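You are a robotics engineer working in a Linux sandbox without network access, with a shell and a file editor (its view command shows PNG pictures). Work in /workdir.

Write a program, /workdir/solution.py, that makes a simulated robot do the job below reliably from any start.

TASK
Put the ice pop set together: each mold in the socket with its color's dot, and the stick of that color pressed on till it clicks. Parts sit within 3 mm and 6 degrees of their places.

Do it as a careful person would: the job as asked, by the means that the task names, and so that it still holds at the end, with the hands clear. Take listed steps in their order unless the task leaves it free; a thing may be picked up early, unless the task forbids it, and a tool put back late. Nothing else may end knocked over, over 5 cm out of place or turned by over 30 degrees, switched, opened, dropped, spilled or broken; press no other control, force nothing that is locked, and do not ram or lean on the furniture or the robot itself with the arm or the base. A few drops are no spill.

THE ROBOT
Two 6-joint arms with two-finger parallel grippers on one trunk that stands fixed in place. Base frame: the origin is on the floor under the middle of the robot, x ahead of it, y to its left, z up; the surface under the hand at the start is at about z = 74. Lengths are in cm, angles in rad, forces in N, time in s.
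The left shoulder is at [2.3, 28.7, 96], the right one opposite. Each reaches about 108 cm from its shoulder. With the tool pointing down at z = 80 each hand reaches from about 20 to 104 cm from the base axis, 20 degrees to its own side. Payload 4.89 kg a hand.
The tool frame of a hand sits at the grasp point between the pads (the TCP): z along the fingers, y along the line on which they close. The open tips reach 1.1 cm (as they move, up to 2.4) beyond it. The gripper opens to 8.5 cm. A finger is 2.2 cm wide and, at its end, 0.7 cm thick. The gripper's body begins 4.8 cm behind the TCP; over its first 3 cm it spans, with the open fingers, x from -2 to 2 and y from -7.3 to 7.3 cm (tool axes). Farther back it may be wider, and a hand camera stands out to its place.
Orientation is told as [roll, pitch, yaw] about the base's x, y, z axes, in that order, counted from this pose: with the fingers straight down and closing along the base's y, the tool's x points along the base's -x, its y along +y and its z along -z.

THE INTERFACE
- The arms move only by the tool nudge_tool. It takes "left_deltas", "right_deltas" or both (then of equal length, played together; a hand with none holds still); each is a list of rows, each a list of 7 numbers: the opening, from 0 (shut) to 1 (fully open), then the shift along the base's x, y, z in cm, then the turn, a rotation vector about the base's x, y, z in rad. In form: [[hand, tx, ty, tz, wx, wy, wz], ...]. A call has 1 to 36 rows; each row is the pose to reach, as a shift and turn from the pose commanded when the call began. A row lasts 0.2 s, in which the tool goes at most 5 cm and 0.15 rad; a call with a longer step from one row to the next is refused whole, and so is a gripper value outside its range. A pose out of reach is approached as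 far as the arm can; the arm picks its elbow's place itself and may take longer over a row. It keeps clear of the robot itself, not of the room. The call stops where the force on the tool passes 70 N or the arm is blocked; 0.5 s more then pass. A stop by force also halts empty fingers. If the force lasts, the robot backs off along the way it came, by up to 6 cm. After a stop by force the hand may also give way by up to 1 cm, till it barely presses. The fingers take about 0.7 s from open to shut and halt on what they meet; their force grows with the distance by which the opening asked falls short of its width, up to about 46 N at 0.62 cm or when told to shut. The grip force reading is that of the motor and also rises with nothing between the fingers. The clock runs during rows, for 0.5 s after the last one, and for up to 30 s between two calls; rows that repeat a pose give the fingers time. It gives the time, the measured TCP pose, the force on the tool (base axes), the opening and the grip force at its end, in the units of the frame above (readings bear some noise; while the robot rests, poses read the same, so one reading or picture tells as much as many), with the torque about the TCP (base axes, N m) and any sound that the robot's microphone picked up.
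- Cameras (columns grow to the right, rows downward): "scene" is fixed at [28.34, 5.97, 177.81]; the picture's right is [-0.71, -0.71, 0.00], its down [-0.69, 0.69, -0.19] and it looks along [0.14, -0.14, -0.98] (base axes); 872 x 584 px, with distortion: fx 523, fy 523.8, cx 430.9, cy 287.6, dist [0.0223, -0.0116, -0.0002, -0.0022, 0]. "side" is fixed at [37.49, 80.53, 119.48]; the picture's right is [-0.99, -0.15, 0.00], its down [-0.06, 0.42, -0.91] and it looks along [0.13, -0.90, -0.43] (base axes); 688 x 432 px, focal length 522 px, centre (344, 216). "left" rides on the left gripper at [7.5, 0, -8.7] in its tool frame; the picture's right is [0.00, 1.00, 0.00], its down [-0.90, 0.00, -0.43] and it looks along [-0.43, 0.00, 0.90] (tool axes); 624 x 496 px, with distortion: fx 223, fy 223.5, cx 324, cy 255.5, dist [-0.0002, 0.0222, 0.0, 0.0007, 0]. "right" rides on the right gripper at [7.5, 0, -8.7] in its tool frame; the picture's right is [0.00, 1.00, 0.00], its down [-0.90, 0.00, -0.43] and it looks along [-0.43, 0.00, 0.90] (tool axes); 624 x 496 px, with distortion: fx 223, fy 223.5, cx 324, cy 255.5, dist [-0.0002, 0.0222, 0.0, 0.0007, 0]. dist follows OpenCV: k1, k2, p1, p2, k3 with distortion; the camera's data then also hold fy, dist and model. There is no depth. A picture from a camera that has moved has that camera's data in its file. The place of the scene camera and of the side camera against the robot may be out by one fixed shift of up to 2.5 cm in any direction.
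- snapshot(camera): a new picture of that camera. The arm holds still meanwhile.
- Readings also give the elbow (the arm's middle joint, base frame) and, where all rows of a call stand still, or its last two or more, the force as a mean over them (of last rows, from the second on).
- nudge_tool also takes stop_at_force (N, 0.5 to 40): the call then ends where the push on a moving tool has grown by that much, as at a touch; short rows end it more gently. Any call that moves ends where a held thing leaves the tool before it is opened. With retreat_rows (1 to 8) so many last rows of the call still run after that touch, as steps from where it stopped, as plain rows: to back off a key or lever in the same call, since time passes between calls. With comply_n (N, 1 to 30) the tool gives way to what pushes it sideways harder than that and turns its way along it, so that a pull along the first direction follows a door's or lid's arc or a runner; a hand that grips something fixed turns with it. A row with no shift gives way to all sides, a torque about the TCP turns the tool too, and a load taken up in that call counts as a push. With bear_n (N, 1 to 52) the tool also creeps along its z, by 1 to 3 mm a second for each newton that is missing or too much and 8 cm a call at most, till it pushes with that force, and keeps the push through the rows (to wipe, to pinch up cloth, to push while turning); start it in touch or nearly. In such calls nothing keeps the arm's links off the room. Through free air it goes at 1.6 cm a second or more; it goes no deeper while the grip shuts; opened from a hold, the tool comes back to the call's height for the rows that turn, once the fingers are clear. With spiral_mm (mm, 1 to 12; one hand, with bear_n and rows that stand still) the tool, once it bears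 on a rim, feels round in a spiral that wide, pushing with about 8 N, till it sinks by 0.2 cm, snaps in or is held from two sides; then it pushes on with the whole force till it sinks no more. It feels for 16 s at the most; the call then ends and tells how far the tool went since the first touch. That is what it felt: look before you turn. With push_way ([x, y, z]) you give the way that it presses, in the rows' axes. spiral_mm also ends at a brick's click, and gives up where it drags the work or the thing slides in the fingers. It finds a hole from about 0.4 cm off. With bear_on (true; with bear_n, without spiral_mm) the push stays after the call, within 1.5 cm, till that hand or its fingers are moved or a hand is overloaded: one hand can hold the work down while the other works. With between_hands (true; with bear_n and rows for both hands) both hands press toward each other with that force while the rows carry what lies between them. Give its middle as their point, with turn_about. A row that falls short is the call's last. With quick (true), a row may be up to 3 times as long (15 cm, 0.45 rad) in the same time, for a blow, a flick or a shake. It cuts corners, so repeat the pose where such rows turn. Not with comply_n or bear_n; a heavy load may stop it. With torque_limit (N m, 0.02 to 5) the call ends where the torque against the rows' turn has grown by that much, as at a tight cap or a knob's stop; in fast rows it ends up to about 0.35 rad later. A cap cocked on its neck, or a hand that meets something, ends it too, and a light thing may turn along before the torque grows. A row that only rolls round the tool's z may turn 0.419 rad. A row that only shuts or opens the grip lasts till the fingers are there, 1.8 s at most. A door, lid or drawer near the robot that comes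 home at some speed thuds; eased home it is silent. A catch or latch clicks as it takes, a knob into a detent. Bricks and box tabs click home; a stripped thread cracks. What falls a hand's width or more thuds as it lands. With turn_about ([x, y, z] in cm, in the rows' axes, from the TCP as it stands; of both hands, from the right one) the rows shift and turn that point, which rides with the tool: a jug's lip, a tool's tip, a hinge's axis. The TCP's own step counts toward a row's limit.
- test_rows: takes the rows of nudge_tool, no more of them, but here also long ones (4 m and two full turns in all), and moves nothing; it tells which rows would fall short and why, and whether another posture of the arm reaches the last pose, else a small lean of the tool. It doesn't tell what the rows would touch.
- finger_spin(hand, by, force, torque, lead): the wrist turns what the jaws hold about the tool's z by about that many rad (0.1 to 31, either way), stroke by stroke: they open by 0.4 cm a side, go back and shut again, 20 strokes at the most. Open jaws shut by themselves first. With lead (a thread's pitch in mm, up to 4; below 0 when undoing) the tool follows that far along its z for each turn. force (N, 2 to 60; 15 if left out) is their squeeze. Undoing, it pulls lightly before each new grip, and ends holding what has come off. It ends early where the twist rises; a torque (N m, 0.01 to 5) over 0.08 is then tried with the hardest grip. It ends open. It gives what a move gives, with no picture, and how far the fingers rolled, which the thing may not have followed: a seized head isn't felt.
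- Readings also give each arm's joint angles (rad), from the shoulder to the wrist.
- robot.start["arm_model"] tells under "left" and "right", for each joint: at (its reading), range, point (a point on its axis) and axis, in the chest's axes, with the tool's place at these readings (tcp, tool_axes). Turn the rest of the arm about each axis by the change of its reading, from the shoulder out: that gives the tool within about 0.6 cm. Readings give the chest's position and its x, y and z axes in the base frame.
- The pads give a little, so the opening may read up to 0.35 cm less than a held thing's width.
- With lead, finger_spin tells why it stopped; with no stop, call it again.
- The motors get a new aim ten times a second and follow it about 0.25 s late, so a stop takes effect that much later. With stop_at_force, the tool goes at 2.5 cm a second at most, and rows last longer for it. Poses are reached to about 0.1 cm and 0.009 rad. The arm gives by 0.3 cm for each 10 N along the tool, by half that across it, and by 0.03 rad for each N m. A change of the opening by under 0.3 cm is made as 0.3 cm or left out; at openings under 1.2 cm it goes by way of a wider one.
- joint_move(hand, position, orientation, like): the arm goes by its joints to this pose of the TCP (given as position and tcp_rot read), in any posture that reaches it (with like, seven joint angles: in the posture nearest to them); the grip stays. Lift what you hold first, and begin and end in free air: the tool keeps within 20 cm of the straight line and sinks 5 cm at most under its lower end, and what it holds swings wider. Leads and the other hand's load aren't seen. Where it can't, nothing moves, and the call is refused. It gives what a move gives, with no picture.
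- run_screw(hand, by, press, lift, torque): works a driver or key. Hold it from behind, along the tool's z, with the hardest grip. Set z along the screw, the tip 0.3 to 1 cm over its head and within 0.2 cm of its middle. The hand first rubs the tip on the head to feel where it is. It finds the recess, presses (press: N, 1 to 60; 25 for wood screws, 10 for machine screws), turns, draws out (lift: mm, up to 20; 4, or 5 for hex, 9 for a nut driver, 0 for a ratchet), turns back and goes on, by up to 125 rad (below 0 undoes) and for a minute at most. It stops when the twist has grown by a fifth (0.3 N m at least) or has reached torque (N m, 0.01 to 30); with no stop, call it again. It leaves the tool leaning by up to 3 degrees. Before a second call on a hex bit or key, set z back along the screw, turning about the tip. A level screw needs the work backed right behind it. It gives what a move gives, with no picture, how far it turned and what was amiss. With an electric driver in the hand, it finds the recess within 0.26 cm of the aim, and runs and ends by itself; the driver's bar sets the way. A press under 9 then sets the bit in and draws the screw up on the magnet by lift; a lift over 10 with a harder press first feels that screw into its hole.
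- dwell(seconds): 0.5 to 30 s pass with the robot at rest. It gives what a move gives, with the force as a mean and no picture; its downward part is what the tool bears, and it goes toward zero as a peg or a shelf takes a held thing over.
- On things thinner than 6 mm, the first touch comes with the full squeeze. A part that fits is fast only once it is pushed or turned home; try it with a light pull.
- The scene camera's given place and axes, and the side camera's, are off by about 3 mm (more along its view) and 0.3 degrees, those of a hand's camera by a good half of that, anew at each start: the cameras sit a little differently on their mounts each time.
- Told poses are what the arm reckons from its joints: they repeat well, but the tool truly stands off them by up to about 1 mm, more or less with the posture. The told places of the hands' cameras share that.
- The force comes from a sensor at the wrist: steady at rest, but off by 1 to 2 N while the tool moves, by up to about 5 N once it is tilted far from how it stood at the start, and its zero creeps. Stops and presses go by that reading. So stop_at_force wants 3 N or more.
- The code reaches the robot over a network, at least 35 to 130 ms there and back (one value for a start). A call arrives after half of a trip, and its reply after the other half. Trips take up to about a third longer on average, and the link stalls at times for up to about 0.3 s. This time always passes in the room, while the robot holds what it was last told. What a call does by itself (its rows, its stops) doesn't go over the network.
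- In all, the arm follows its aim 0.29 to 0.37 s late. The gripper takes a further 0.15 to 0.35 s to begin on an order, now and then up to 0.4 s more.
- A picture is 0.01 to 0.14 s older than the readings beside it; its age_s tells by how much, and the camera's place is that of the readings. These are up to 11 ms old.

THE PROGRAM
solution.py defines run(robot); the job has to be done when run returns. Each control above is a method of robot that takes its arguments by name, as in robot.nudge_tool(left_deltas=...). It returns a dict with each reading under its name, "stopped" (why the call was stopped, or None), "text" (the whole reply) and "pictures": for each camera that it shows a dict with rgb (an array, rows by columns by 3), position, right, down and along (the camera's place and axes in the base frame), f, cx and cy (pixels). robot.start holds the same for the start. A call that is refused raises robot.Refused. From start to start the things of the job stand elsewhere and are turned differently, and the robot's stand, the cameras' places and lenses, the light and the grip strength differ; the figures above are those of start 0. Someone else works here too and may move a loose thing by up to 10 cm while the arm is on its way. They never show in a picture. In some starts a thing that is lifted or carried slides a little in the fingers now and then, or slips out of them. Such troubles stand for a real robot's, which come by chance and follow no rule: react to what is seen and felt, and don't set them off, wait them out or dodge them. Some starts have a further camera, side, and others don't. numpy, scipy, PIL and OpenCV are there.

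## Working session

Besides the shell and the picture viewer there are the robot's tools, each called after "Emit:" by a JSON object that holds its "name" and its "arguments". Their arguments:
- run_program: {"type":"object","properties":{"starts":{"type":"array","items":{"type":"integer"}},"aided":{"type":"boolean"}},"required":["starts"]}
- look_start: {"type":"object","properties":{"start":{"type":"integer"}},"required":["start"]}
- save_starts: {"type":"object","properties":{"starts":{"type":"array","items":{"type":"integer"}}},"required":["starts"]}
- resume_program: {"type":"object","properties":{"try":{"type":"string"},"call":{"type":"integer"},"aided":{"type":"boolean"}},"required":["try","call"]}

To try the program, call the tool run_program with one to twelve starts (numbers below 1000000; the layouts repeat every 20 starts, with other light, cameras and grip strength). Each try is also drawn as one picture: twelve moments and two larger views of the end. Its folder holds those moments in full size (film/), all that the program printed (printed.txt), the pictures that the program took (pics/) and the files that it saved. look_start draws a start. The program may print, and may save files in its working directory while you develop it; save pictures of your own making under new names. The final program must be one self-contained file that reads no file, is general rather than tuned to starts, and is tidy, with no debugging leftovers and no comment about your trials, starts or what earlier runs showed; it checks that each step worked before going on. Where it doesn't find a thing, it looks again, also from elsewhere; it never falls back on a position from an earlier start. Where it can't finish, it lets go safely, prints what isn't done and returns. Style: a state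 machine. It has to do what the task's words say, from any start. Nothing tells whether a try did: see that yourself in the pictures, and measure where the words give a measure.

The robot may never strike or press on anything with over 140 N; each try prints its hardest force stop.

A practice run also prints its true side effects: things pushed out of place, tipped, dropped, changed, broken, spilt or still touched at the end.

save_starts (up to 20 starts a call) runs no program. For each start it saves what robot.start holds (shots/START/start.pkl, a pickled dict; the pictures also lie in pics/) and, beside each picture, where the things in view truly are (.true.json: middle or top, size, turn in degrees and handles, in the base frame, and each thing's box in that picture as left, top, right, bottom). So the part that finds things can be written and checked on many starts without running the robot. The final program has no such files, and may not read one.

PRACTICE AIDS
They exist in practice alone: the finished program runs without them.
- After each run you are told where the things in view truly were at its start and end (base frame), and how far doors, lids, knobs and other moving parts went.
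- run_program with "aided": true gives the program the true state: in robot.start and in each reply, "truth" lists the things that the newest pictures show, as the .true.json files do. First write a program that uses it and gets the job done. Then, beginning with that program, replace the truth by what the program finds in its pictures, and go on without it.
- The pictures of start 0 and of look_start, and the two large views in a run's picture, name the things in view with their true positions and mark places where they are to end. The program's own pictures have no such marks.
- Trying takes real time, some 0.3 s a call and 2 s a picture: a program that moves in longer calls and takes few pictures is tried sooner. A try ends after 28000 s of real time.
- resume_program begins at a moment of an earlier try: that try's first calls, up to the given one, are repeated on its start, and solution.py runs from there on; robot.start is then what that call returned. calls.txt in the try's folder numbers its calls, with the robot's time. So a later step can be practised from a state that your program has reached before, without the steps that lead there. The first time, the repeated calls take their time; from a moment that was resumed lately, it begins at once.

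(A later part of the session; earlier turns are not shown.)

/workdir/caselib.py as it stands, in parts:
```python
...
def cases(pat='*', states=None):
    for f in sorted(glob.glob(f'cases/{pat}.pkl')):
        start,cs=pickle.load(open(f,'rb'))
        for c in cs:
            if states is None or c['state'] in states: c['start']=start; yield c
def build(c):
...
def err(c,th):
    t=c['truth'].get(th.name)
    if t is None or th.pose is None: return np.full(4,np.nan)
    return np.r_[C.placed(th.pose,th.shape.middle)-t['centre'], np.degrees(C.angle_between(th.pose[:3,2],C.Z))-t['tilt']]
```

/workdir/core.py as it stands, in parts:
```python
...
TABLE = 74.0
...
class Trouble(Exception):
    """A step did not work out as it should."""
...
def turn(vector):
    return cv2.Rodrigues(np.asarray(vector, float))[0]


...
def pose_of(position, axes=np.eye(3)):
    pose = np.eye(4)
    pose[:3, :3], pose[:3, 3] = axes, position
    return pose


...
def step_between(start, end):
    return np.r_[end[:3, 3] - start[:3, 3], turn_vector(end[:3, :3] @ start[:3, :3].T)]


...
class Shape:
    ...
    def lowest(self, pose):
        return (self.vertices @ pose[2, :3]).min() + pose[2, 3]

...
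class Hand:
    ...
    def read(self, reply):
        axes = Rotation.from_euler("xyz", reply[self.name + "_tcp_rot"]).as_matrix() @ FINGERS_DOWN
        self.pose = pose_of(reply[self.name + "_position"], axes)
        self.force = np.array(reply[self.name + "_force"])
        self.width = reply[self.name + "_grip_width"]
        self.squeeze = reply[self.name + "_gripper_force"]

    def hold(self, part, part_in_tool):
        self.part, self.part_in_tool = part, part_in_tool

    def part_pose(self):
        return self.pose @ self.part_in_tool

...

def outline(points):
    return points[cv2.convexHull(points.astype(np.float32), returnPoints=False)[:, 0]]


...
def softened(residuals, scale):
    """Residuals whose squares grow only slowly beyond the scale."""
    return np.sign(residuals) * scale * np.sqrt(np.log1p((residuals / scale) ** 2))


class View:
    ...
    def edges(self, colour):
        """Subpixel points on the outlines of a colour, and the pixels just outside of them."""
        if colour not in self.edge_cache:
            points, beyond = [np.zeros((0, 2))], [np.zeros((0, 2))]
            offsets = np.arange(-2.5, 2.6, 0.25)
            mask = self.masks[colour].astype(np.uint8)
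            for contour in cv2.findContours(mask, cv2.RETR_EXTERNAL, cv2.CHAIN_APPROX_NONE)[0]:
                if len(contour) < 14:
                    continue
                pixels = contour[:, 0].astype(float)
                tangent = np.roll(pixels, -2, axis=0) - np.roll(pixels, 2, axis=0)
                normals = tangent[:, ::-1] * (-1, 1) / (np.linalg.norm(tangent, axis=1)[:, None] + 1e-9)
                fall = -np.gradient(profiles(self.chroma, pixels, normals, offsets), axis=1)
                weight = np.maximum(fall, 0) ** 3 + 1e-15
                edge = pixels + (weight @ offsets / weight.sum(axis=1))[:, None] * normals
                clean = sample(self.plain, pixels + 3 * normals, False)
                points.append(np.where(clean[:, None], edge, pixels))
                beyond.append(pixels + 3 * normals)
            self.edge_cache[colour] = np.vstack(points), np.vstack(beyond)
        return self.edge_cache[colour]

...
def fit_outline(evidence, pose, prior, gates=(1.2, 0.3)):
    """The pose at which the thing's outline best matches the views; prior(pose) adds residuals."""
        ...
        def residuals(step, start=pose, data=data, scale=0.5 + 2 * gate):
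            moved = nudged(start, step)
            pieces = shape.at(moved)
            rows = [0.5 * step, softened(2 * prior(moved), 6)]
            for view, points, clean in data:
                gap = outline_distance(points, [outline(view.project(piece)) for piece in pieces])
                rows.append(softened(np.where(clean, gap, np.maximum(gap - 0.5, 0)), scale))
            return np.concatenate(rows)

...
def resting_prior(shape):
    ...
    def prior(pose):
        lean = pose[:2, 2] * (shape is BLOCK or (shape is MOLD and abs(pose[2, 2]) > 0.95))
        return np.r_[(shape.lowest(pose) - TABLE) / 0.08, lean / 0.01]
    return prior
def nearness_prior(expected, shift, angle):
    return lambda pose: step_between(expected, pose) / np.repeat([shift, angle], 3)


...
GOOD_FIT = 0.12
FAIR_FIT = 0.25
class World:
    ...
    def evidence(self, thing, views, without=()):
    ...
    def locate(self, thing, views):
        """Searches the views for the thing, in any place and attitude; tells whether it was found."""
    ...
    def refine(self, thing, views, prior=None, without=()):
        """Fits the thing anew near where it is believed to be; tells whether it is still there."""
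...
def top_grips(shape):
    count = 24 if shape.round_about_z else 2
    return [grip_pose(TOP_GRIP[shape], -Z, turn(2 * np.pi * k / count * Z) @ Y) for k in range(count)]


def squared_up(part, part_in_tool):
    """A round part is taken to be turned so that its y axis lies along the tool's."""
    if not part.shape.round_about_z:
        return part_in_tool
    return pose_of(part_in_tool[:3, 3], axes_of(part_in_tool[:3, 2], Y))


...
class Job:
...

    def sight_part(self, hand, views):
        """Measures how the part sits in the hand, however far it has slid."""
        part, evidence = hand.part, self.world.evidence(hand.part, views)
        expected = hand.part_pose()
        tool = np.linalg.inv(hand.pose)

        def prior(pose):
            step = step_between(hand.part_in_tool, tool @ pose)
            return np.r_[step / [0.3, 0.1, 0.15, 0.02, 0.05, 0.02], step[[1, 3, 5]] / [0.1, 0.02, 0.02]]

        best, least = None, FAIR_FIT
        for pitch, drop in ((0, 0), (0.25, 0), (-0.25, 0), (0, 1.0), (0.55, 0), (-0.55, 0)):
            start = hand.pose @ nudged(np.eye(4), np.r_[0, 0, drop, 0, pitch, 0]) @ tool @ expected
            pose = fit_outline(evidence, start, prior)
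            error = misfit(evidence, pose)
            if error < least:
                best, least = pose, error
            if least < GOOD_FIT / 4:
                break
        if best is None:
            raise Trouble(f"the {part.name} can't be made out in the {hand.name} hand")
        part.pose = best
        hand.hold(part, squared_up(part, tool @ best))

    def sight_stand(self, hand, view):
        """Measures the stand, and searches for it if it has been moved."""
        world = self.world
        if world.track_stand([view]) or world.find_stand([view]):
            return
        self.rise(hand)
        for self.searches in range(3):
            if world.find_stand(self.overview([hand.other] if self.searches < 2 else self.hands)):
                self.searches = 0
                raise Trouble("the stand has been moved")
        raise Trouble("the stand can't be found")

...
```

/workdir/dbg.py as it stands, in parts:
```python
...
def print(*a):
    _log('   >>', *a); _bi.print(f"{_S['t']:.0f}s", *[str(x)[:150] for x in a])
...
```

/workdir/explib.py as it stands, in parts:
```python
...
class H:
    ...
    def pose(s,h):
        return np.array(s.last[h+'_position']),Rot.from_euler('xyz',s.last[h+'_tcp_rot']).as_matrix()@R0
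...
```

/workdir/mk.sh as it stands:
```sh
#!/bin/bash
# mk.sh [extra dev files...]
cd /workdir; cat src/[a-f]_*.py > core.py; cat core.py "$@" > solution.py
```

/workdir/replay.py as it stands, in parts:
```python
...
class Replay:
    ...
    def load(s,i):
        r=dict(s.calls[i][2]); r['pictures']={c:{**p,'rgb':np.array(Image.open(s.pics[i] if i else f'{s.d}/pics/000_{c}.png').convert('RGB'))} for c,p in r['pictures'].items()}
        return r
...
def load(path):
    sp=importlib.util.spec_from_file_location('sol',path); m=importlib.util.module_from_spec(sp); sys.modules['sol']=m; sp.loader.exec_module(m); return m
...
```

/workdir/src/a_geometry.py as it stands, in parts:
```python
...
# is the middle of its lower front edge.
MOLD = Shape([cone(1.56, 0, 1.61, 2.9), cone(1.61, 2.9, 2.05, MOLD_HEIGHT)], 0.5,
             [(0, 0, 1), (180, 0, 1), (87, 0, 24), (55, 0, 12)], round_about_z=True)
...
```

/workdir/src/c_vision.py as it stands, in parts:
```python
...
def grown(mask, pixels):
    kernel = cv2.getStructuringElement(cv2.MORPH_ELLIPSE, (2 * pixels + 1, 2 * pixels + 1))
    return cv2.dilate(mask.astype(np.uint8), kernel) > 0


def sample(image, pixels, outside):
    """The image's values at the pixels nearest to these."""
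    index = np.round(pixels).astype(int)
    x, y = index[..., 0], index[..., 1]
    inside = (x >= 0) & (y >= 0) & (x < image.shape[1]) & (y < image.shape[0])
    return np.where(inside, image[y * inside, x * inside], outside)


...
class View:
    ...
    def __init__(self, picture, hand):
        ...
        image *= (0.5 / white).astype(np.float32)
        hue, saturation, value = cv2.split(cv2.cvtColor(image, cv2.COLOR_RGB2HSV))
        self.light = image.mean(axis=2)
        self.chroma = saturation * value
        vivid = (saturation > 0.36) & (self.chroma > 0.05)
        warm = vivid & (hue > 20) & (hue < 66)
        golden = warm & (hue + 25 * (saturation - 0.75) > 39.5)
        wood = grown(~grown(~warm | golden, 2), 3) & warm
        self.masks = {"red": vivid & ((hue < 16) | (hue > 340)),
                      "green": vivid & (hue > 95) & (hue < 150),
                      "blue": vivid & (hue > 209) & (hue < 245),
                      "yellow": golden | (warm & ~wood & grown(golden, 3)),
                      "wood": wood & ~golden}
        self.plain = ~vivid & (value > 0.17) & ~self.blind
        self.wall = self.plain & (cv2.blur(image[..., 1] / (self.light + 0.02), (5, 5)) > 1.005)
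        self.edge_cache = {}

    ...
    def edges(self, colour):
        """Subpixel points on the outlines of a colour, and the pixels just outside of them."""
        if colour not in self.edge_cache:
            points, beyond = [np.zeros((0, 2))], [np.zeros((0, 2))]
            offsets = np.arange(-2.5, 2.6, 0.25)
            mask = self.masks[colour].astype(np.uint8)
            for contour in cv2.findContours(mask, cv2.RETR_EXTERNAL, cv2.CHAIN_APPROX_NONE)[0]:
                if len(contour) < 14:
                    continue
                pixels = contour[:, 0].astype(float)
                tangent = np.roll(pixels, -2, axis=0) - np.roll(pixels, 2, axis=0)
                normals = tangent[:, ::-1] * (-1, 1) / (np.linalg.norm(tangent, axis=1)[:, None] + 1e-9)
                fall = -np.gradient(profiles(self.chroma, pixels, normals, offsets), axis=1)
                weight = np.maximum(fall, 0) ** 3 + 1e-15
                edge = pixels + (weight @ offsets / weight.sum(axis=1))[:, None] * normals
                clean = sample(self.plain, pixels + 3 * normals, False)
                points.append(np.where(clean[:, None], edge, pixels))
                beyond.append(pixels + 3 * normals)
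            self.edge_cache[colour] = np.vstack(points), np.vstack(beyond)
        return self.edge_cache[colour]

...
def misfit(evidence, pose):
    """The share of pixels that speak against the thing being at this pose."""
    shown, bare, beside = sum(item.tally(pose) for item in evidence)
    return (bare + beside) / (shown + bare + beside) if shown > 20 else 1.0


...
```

View /workdir/v/a.png

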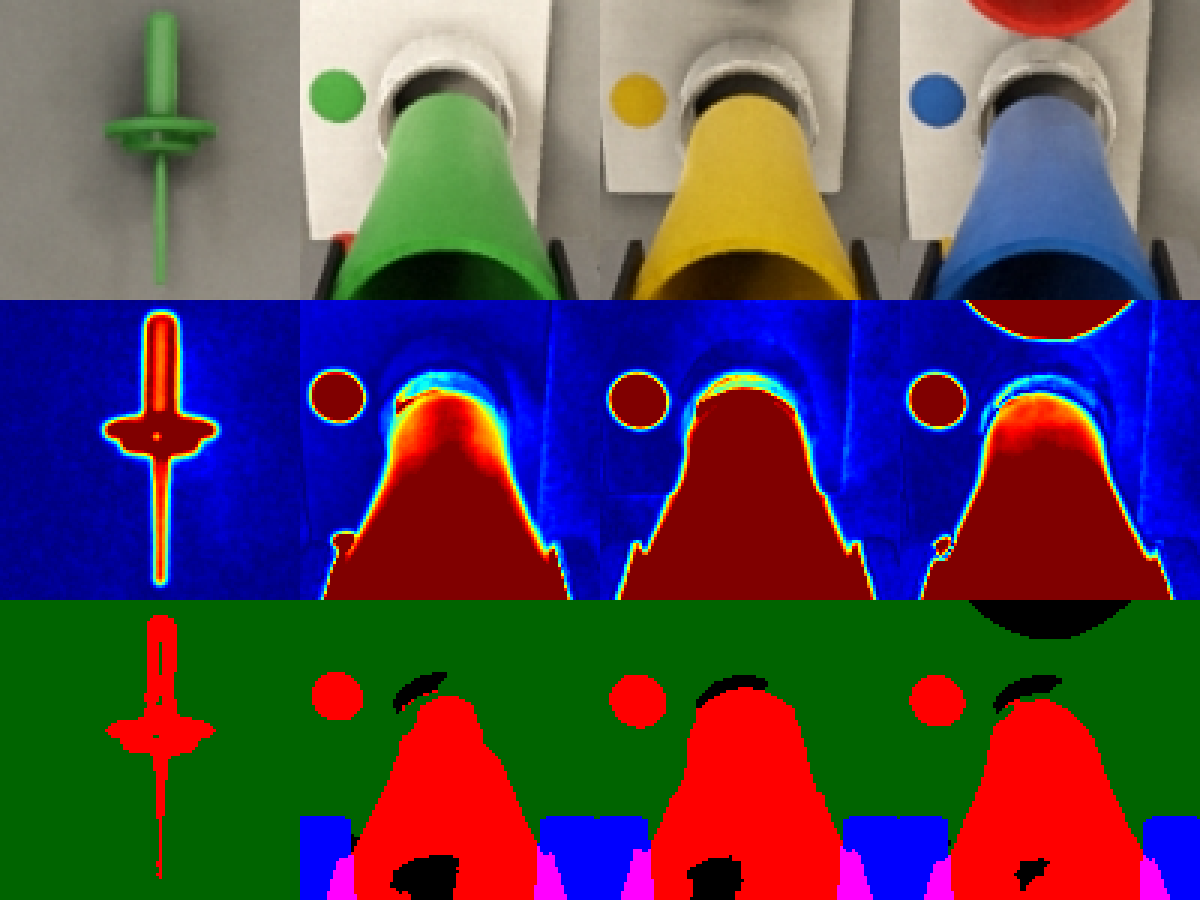

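```bash
cd /workdir && python - <<'E'
p='src/c_vision.py'; s=open(p).read()
old=s[s.index("        self.masks = {\"red\""):s.index("        self.wall = ")]
new='''        pale = (saturation > 0.21) & (self.chroma > 0.075)
        hues = {"red": (hue < 16) | (hue > 340), "green": (hue > 98) & (hue < 150), "blue": (hue > 209) & (hue < 245)}
        self.masks = {colour: spread(vivid & alike, pale & alike) for colour, alike in hues.items()}
        self.masks["yellow"] = spread(golden | (warm & ~wood & grown(golden, 3)), pale & ~vivid & (hue > 30) & (hue < 60))
        self.masks["wood"] = wood & ~golden
        self.uncoloured = ~np.any([vivid, *self.masks.values()], axis=0) & ~self.blind
        self.plain = self.uncoloured & (value > np.where(saturation < 0.3, 0.09, 0.17))
'''
s=s.replace(old,new)
s=s.replace('''def sample(image''','''def spread(seeds, allowed):
    """The seeds, and the allowed pixels that hang together with them."""
    region = seeds
    for _ in range(12):
        region = seeds | (grown(region, 1) & allowed)
    return region


def sample(image''',1)
s=s.replace("clean = sample(self.plain, pixels + 3 * normals, False)","clean = sample(self.uncoloured, pixels + 3 * normals, False)")
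open(p,'w').write(s)
E
./mk.sh dbg.py; cat > e2.py <<'E'
from caselib import *
import sys
# in-hand fits, from the nominal grip, against truth
out={}
for c in cases('*',('carry','insert')):
    j,h,v=build(c)
    if h.part is None: continue
    p=h.part; nominal=np.linalg.inv(C.top_grips(p.shape)[0]); nominal=C.squared_up(p,nominal)
    if nominal[:3,1]@h.part_in_tool[:3,1]<0: nominal=nominal@C.pose_of(np.zeros(3),C.turn(np.pi*C.Z))
    h.hold(p,nominal); p.pose=h.part_pose(); e0=err(c,p)
    try: j.sight_part(h,[v])
    except C.Trouble as t: print(t); continue
    e=err(c,p); R=h.pose[:3,:3]
    mf=C.misfit(j.world.evidence(p,[v]),p.pose)
    row=np.r_[e0[:3]@R,e0[3],e[:3]@R,e[3],np.degrees(h.part_in_tool[:2,2]),mf*100]
    out.setdefault((p.name.split()[1],c['state']),[]).append(row)
    if len(sys.argv)>1 and (np.abs(e[:3]).max()>0.25 or abs(e[3])>2): print(c['run'],c['call'],p.name,row)
for k,r in out.items():
    r=np.array(r); print(k,len(r),'\n mean',np.nanmean(r,0),'\n std ',np.nanstd(r,0))
E
python e2.py 1
```

```text
runs/011_start12 38 red mold [-0.12  0.03 -0.18  0.17 -0.04  0.   -0.3   0.35  0.51  0.09  0.02]
runs/011_start12 40 red mold [-0.13  0.02 -0.19  0.17 -0.03 -0.01 -0.3   0.17  0.08  0.15  0.44]
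runs/011_start12 57 green mold [-0.12  0.01 -0.1   0.21 -0.02 -0.03 -0.25  0.28 -0.35 -0.02  0.  ]
runs/011_start12 78 yellow mold [-0.05 -0.01 -0.24 -0.6   0.04 -0.03 -0.39 -0.38  0.17  0.25  0.88]
runs/011_start12 152 green stick [ 0.13  0.03 -0.17 -0.74 -0.14  0.01 -0.26 -0.9   0.27  0.02  0.37]
runs/011_start16 37 red mold [-0.1   0.01 -0.11 -0.71  0.01  0.09 -0.27 -0.42  0.3   0.01  0.03]
runs/011_start16 75 yellow mold [-0.05  0.04 -0.13  0.29  0.1   0.07 -0.31  0.31  0.34  0.31  0.2 ]
runs/011_start16 77 yellow mold [-0.1   0.1  -0.13  0.29  0.06  0.12 -0.31  0.19  0.17  0.14  0.74]
runs/011_start17 68 red mold [ 0.15 -0.08  0.05  2.38  0.    0.02 -0.13  2.24  0.15  0.15  0.13]
runs/011_start17 106 yellow mold [ 0.09  0.05 -0.13 -0.71  0.21 -0.03 -0.32 -0.36  0.12  0.34  0.11]
runs/011_start17 108 yellow mold [-0.    0.05 -0.09  0.21  0.11 -0.01 -0.3   0.54 -0.62  0.36  0.6 ]
runs/011_start17 125 blue mold [ 0.09 -0.01  0.26 -0.71  0.15  0.   -0.3  -0.36  0.34 -0.11  0.  ]
runs/011_start17 156 red stick [-0.18 -0.03  0.3  -0.76 -0.27  0.05 -0.05 -0.16 -0.73  0.08  0.25]
runs/011_start19 36 red mold [-0.1   0.03 -0.19 -0.69 -0.02 -0.02 -0.27 -0.28  0.29 -0.33  0.  ]
runs/011_start19 61 red mold [-0.   -0.07 -0.09 -0.82  0.2  -0.04 -0.26 -0.54 -0.19 -0.23  0.  ]
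runs/011_start19 82 green mold [ 0.05  0.   -0.12  0.57  0.13  0.   -0.27  0.29 -0.61 -0.2   0.02]
runs/011_start19 100 yellow mold [ 0.14  0.01 -0.15  0.13  0.04 -0.02 -0.33  0.28  0.39  0.05  0.28]
runs/011_start19 102 yellow mold [ 0.07  0.   -0.15  0.11 -0.04 -0.01 -0.32  0.66 -0.52  0.18  0.59]
runs/011_start19 119 blue mold [-0.05  0.02 -0.21 -0.79 -0.01 -0.05 -0.3  -0.22  0.65  0.04  0.04]
runs/011_start19 255 yellow stick [ 0.09 -0.01 -0.16 -0.94 -0.12 -0.06 -0.32 -0.75  0.24  0.01  0.88]
runs/011_start19 257 yellow stick [ 0.13  0.03 -0.14 -0.94 -0.08 -0.01 -0.31 -0.79  0.19  0.03  0.89]
runs/011_start19 295 blue stick [ 0.1   0.    0.01 -0.69 -0.28 -0.05 -0.05  0.1   1.21 -0.27  0.64]
runs/011_start37 36 red mold [ 0.1  -0.07 -0.11 -0.79  0.19 -0.09 -0.28 -0.43  0.01  0.67  0.  ]
runs/011_start37 56 green mold [-0.03  0.01 -0.08 -0.77 -0.08  0.   -0.28 -0.74 -0.15  0.24  0.  ]
runs/011_start37 58 green mold [ 0.02  0.06 -0.07 -0.67 -0.03  0.06 -0.27 -0.21 -1.07  0.2   0.06]
runs/011_start37 76 yellow mold [-0.07  0.03 -0.21  0.26  0.21 -0.01 -0.34  0.33  0.44 -0.24  0.34]
runs/011_start37 78 yellow mold [-0.01  0.01 -0.17  0.16  0.23 -0.04 -0.28  0.08  0.05 -0.06  0.38]
runs/011_start37 95 blue mold [ 0.16 -0.07 -0.15  0.29  0.22 -0.1  -0.32  0.29  0.4  -0.27  0.  ]
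runs/011_start43 37 red mold [-0.19  0.01 -0.17  0.16  0.1   0.04 -0.26  0.37 -0.22  0.24  0.13]
runs/011_start43 56 green mold [-0.07 -0.   -0.14  0.11  0.09  0.04 -0.27  0.23 -0.23  0.11  0.  ]
runs/011_start43 124 yellow mold [ 0.31 -0.   -0.    3.18  0.03  0.08 -0.11  2.66  0.53  0.33  0.23]
runs/011_start43 142 blue mold [-0.07 -0.05 -0.19 -0.77  0.04 -0.1  -0.3  -0.26  0.36 -0.46  0.02]
runs/011_start43 173 red stick [ 0.05  0.05 -0.14  0.26 -0.09  0.13 -0.26  0.61  0.35  0.06  0.35]
('mold', 'carry') 24 
 mean [-0.01  0.   -0.1  -0.65  0.07  0.   -0.27 -0.1   0.45  0.02  0.08] 
 std  [0.12 0.05 0.11 1.2  0.09 0.06 0.04 0.38 1.09 0.27 0.12]
('mold', 'insert') 24 
 mean [-0.    0.01 -0.11  0.35  0.05  0.01 -0.23  0.45 -0.28  0.08  0.22] 
 std  [0.11 0.04 0.1  0.83 0.08 0.06 0.06 0.81 0.45 0.25 0.25]
('stick', 'carry') 23 
 mean [ 0.01  0.    0.06 -0.41 -0.06  0.   -0.15  0.13 -0.22 -0.07  0.75] 
 std  [0.1  0.04 0.14 0.46 0.1  0.07 0.07 0.79 0.83 0.25 0.74]
('stick', 'insert') 23 
 mean [ 0.02  0.01  0.04  0.01 -0.04  0.01 -0.18 -0.37 -0.17 -0.01  0.68] 
 std  [0.09 0.04 0.13 0.71 0.09 0.08 0.06 0.59 0.9  0.16 0.65]
```

```bash
cd /workdir && python - <<'E'
p='src/c_vision.py'; s=open(p).read()
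s=s.replace("rows = [0.5 * step, softened(2 * prior(moved), 6)]","rows = [0.5 * step, prior(moved)]")
s=s.replace("return np.r_[(shape.lowest(pose) - TABLE) / 0.08, lean / 0.01]","return softened(np.r_[(shape.lowest(pose) - TABLE) / 0.04, lean / 0.005], 6)")
s=s.replace("    return lambda pose: step_between(expected, pose) / np.repeat([shift, angle], 3)\n",'''    return lambda pose: softened(2 * step_between(expected, pose) / np.repeat([shift, angle], 3), 6)


def held_prior(hand):
    """A held part may slide and swing between the pads, but it stays midway and square to them."""
    def prior(pose):
        local = np.linalg.inv(hand.pose) @ pose
        slide = step_between(hand.part_in_tool, local)[[0, 2, 4]] / [0.1, 0.04, 0.015]
        return np.r_[softened(slide, 6), local[1, 3] / 0.02, local[1, 2] / 0.002, local[1, 0] * local[1, 1] / 0.002]
    return prior
''')
s=s.replace("(weight @ offsets / weight.sum(axis=1))[:, None] * normals\n                clean","(weight @ offsets / weight.sum(axis=1) - COLOUR_BLEED)[:, None] * normals\n                clean")
s=s.replace("vision\n\ndef outline","vision\n\nCOLOUR_BLEED = 0.3\n\n\ndef outline")
open(p,'w').write(s)
p='src/f_job.py'; s=open(p).read()
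a=s.index("    def sight_part"); b=s.index("    def sight_stand")
s=s[:a]+'''    def sight_part(self, hand, views):
        """Measures how the part sits in the hand, however far it has slid."""
        part, evidence = hand.part, self.world.evidence(hand.part, views)
        best, least = None, FAIR_FIT
        for pitch, drop in ((0, 0), (0.25, 0), (-0.25, 0), (0, 1.0), (0.55, 0), (-0.55, 0)):
            start = hand.pose @ pose_of(drop * Z, turn(pitch * Y)) @ hand.part_in_tool
            pose = fit_outline(evidence, start, held_prior(hand))
            error = misfit(evidence, pose) + 0.015 * bool(pitch or drop)
            if error < least:
                best, least = pose, error
            if least < GOOD_FIT / 4:
                break
        if best is None:
            raise Trouble(f"the {part.name} can't be made out in the {hand.name} hand")
        part.pose = best
        hand.hold(part, squared_up(part, np.linalg.inv(hand.pose) @ best))

'''+s[b:]
open(p,'w').write(s)
E
./mk.sh dbg.py; cat > e3.py <<'E'
from caselib import *
import sys
out={}
for c in cases('*',('approach','pick')):
    j,h,v=build(c); p=j.part
    if c['state']=='approach': ok=j.world.locate(p,[v])
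    else: ok=j.world.refine(p,[v])
    if not ok: print('not found',c['run'],c['call'],p.name); continue
    e=err(c,p); R=h.pose[:3,:3]
    mf=C.misfit(j.world.evidence(p,[v]),p.pose)
    row=np.r_[e[:3]@R,e[3],mf*100]
    out.setdefault((p.name.split()[1],c['state']),[]).append(row)
    if len(sys.argv)>1 and (np.abs(e[:3]).max()>0.3 or abs(e[3])>3.5 or mf>0.05): print(c['run'],c['call'],p.name,row)
for k,r in out.items():
    r=np.array(r); print(k,len(r),' mean',np.nanmean(r,0),' std ',np.nanstd(r,0))
E
export OMP_NUM_THREADS=1; for b in 0.0 0.3 0.55; do sed -i "s/^COLOUR_BLEED = .*/COLOUR_BLEED = $b/" core.py; echo == $b; (python e2.py | tr -d '\n' | sed 's/(/\n(/g'; echo) & python e3.py > /tmp/e3; wait; cat /tmp/e3; done
```

```text
== 0.0

('mold', 'carry') 24  mean [-0.01  0.   -0.1  -0.65  0.03  0.   -0.22 -0.24  0.08  0.    0.15]  std  [0.12 0.05 0.11 1.2  0.1  0.06 0.05 0.61 0.91 0.09 0.18]
('mold', 'insert') 24  mean [-0.    0.01 -0.11  0.35  0.03  0.01 -0.19  0.71 -0.62  0.02  0.23]  std  [0.11 0.04 0.1  0.83 0.08 0.05 0.06 1.05 0.4  0.08 0.27]
('stick', 'carry') 23  mean [ 0.01  0.    0.06 -0.41 -0.07  0.   -0.08  0.66 -1.1  -0.01  0.94]  std  [0.1  0.04 0.14 0.46 0.1  0.06 0.08 0.99 0.97 0.04 0.79]
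('stick', 'insert') 23  mean [ 0.02  0.01  0.04  0.01 -0.06  0.01 -0.11  0.17 -0.86 -0.    0.86]  std  [0.09 0.04 0.13 0.71 0.08 0.07 0.07 0.83 0.82 0.02 0.71]
('mold', 'approach') 30  mean [-0.07  0.01 -0.1  -0.    1.38]  std  [0.12 0.06 0.17 2.15 1.64]
('mold', 'pick') 28  mean [-0.02 -0.   -0.23  0.86  0.82]  std  [0.09 0.07 0.07 1.42 0.93]
('stick', 'approach') 33  mean [0.02 0.03 0.04 0.89 1.35]  std  [0.12 0.1  0.14 1.46 1.99]
('stick', 'pick') 32  mean [-0.    0.04  0.02  0.4   1.78]  std  [0.11 0.11 0.11 2.28 1.77]
== 0.3

('mold', 'carry') 24  mean [-0.01  0.   -0.1  -0.65 -0.01  0.   -0.17 -0.26  0.23  0.    0.25]  std  [0.12 0.05 0.11 1.2  0.1  0.06 0.05 0.54 0.9  0.09 0.3 ]
('mold', 'insert') 24  mean [-0.    0.01 -0.11  0.35 -0.01  0.01 -0.15  0.55 -0.34  0.02  0.43]  std  [0.11 0.04 0.1  0.83 0.08 0.05 0.06 0.97 0.46 0.08 0.43]
('stick', 'carry') 23  mean [ 0.01  0.    0.06 -0.41 -0.11  0.   -0.04  0.53 -0.84 -0.01  1.31]  std  [0.1  0.04 0.14 0.46 0.1  0.06 0.09 0.92 1.05 0.04 0.71]
('stick', 'insert') 23  mean [ 0.02  0.01  0.04  0.01 -0.1   0.01 -0.07  0.04 -0.68  0.    1.21]  std  [0.09 0.04 0.13 0.71 0.08 0.07 0.07 0.76 0.95 0.02 0.69]
('mold', 'approach') 30  mean [-0.09  0.01 -0.08  1.2   1.61]  std  [0.12 0.07 0.39 6.01 1.88]
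('mold', 'pick') 28  mean [-0.07 -0.   -0.13  0.63  1.4 ]  std  [0.09 0.07 0.06 1.2  1.4 ]
('stick', 'approach') 33  mean [ 0.02  0.03  0.08 -1.46  2.63]  std  [0.12 0.1  0.12 3.62 2.94]
('stick', 'pick') 32  mean [-0.01  0.04  0.06  0.1   2.78]  std  [0.11 0.1  0.09 1.66 2.41]
== 0.55

('mold', 'carry') 24  mean [-0.01  0.   -0.1  -0.65 -0.04  0.   -0.14 -0.24  0.39  0.    0.39]  std  [0.12 0.05 0.11 1.2  0.09 0.06 0.05 0.5  0.91 0.09 0.42]
('mold', 'insert') 24  mean [-0.    0.01 -0.11  0.35 -0.04  0.01 -0.12  0.5  -0.11  0.02  0.66]  std  [0.11 0.04 0.1  0.83 0.08 0.05 0.06 0.9  0.49 0.08 0.6 ]
('stick', 'carry') 23  mean [ 0.01  0.    0.06 -0.41 -0.14  0.   -0.02  0.42 -0.62 -0.    1.62]  std  [0.1  0.04 0.14 0.46 0.1  0.06 0.09 0.86 1.06 0.04 0.73]
('stick', 'insert') 23  mean [ 0.02  0.01  0.04  0.01 -0.13  0.01 -0.04 -0.08 -0.46 -0.    1.51]  std  [0.09 0.04 0.13 0.71 0.09 0.07 0.07 0.66 1.01 0.02 0.8 ]
not found runs/011_start12 171 yellow stick
('mold', 'approach') 30  mean [-0.1   0.   -0.05  1.23  1.88]  std  [0.11 0.07 0.4  6.24 2.09]
('mold', 'pick') 28  mean [-0.1  -0.   -0.06  0.43  2.02]  std  [0.09 0.07 0.06 1.04 1.76]
('stick', 'approach') 33  mean [ 0.02  0.03  0.11 -2.73  3.55]  std  [0.12 0.1  0.09 3.39 3.03]
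('stick', 'pick') 31  mean [-0.03  0.03  0.09  0.13  3.19]  std  [0.11 0.11 0.08 1.09 2.77]
```

```bash
cd /workdir && sed -i 's/ - COLOUR_BLEED)/)/; /^COLOUR_BLEED/,+2d' src/c_vision.py && sed -i 's/cone(1.56, 0, 1.61, 2.9), cone(1.61, 2.9, 2.05, MOLD_HEIGHT)/cone(1.58, 0, 1.63, 2.9), cone(1.63, 2.9, 2.07, MOLD_HEIGHT)/' src/a_geometry.py && ./mk.sh dbg.py && sed -n 1,8p src/c_vision.py && python - <<'E'
import glob,re,numpy as np
for f in sorted(glob.glob('runs/*/log.txt')):
    last={}
    for l in open(f):
        m=re.search(r'\] (choose|approach|pick) .*?(\w+ (?:mold|stick)): \[([^\]]*)\]',l)
        if m:
            p=np.array(m[3].split(),float)
            if m[1]!='choose' and m[2] in last and np.linalg.norm((p-last[m[2]])[:2])>1.0: print(f,l[:130],last[m[2]])
            last[m[2]]=p
E
python e3.py 1
```

```text
# ------------------------------------------------------------------------------------ vision

def outline(points):
    return points[cv2.convexHull(points.astype(np.float32), returnPoints=False)[:, 0]]


runs/008_start1/log.txt [72s #46-48 cpu 0.5] approach green mold: [67.29 21.02 78.57] tilt 18 err [-0.21  1.22  0.37] 18.2 | left FIT along 8.5 open 6.0 t [67.42 19.75 78.26]
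runs/008_start1/log.txt [74s #48-50 cpu 0.2] pick left w 6.0 F [ 0.1 -1.3  0.7] green mold: [67.4  19.88 78.34] tilt 0 err [-0.1   0.08  0.14] 0.3
 [67.29 21.02 78.57]
runs/008_start3/log.txt [71s #45-47 cpu 0.5] approach green mold: [50.47 27.37 78.55] tilt 22 err [-1.43 -0.63  0.35] 21.8 | left FIT along 8.5 open 6.0 t [51.78 27.9  78.29]
runs/008_start3/log.txt [73s #47-49 cpu 0.2] pick left w 6.01 F [-0.3 -0.4  0.9] green mold: [51.83 27.88 78.31] tilt 0 err [-0.07 -0.12  0.11] 0.2
 [50.47 27.37 78.55]
runs/009_start10/log.txt [70s #44-46 cpu 0.3] approach green mold: [79.61 54.95 78.29] tilt 0 err [0.11 0.05 0.09] 0.1 | left FIT along 8.5 open 6.0 tilt 0 [81.11 56.48 77.  ]
runs/009_start11/log.txt [70s #45-47 cpu 0.3] approach green mold: [53.63 17.17 78.27] tilt 0 err [ 0.03 -0.03  0.07] 0.0 | left FIT along 8.5 open 6.0 til [51.73 19.45 75.96]
runs/009_start9/log.txt [66s #45-47 cpu 0.4] approach green mold: [40.58  8.23 78.55] tilt 18 err [0.38 1.23 0.35] 18.2 | left FIT along 8.5 open 6.0 tilt [40.28  7.1  78.21]
runs/009_start9/log.txt [68s #47-49 cpu 0.2] pick left w 6.0 F [ 0.3 -0.8  1.3] green mold: [40.33  7.11 78.37] tilt 0 err [0.13 0.11 0.17] 0.3
 [40.58  8.23 78.55]
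runs/009_start9/log.txt [71s #49-52 cpu 0.3] approach green mold: [40.05  8.56 78.55] tilt 23 err [-0.15  1.56  0.35] 22.5 | left FIT along 8.5 open 6.0 t [40.33  7.11 78.37]
runs/009_start9/log.txt [73s #52-54 cpu 0.2] pick left w 6.0 F [ 0.2 -1.   1.3] green mold: [40.33  7.07 78.38] tilt 0 err [0.13 0.07 0.18] 0.2
 [40.05  8.56 78.55]
runs/009_start9/log.txt [76s #54-57 cpu 0.4] approach green mold: [40.34  8.57 78.55] tilt 22 err [0.14 1.57 0.35] 22.3 | left FIT along 8.5 open 6.0 tilt [40.33  7.07 78.38]
runs/009_start9/log.txt [77s #57-59 cpu 0.2] pick left w 6.0 F [-0.4 -0.8  1.4] green mold: [40.36  7.07 78.39] tilt 0 err [0.16 0.07 0.19] 0.2
 [40.34  8.57 78.55]
runs/010_start13/log.txt [102s #66-68 cpu 0.5] approach yellow mold: [79.78 36.98 78.32] tilt 1 err [-0.02 -0.12  0.12] 0.5 | left FIT along 8.5 open 6.0 t [80.74 37.79 77.51]
runs/010_start17/log.txt [122s #80-82 cpu 0.3] approach green mold: [61.27 -5.17 75.79] tilt 87 err [ 0.07  0.03 -0.11] -0.3 | right HAND_OVER along 2.3 op [62.96 -6.04 75.55]
runs/011_start12 106 red stick [-0.24  0.27  0.56 -2.03  0.99]
runs/011_start12 171 yellow stick [ 0.08  0.09 -0.08  1.16  5.54]
runs/011_start16 230 blue stick [ 0.04 -0.01 -0.28  6.06  1.02]
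runs/011_start17 171 yellow stick [ 0.12 -0.15 -0.3   3.12  7.81]
runs/011_start17 189 green mold [  0.12  -0.01  -0.61 -10.28   0.17]
runs/011_start19 52 red mold [-0.42 -0.06  0.69  0.27  2.38]
runs/011_start19 168 green stick [ 0.02  0.15  0.1  -4.15  1.09]
runs/011_start19 173 green stick [ 0.03  0.19  0.11 -4.2   0.8 ]
runs/011_start19 183 green stick [ 0.09  0.13  0.1  -4.35  0.71]
runs/011_start19 198 green stick [ 0.02  0.17  0.12 -4.48  1.03]
runs/011_start37 146 green stick [ 0.05 -0.17  0.12 -4.13  0.69]
runs/011_start37 183 yellow stick [ 0.17 -0.14 -0.31  3.33  8.34]
runs/011_start37 185 yellow stick [ 0.21 -0.12 -0.26  3.06  6.85]
runs/011_start43 85 yellow mold [-0.09 -0.11 -0.28  4.67  4.93]
runs/011_start43 87 yellow mold [-0.06 -0.1  -0.38  5.4   2.31]
runs/011_start43 103 yellow mold [-0.1  -0.01 -0.35  4.48  1.09]
('mold', 'approach') 30  mean [-0.08  0.01 -0.08 -0.01  0.96]  std  [0.12 0.06 0.18 2.13 1.28]
('mold', 'pick') 28  mean [-0.06 -0.   -0.15  0.71  0.67]  std  [0.09 0.07 0.06 1.18 0.82]
('stick', 'approach') 33  mean [0.02 0.03 0.04 0.89 1.35]  std  [0.12 0.1  0.14 1.46 1.99]
('stick', 'pick') 32  mean [-0.    0.04  0.02  0.4   1.78]  std  [0.11 0.11 0.11 2.28 1.77]
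```

```bash
cd /workdir && cat > moved.py <<'E'
import glob,re,json,sys,numpy as np
for f in sorted(glob.glob(sys.argv[1] if len(sys.argv)>1 else 'runs/*/log.txt')):
    n=int(re.search(r'start(\d+)',f)[1])%20; T={}
    for g in glob.glob(f'shots/{n}/pics/*.true.json'):
        d=json.load(open(g)); d=d['things'] if isinstance(d,dict) else d
        for t in d: T[t['name'].replace('ice pop ','')]=np.array(t['centre'])
    seen=set()
    for l in open(f):
        if 'slipped' in l: break
        m=re.search(r'(?:^     |\] approach .*?)(\w+ (?:mold|stick|block)|stand): \[([^\]]*)\](?:.*err \[([^\]]*)\])?',l)
        if m and m[1] in T and m[1] not in seen:
            p=np.array(m[2].split(),float)-(np.array(m[3].split(),float) if m[3] else 0)
            if np.linalg.norm((p-T[m[1]])[:2])>1.0: print(f,l[:110].strip(),T[m[1]]); seen.add(m[1])
E
python moved.py
```

```text
runs/008_start12/log.txt green stick: [ 38.93 -25.87  79.32] tilt 5 err [-0.07  0.13  0.02] 5.4 [ 85.6 -14.8  76.4]
runs/010_start16/log.txt [386s #241-243 cpu 0.3] approach blue stick: [62.96 -5.87 76.53] tilt 106 err [-0.04  0.03 -0.07] 0.1 | right [ 53.  -13.6  76.6]
runs/011_start16/log.txt [372s #244-246 cpu 0.3] approach blue stick: [62.89 -5.89 76.52] tilt 105 err [-0.01  0.11 -0.08] -0.6 | right [ 53.  -13.6  76.6]
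```

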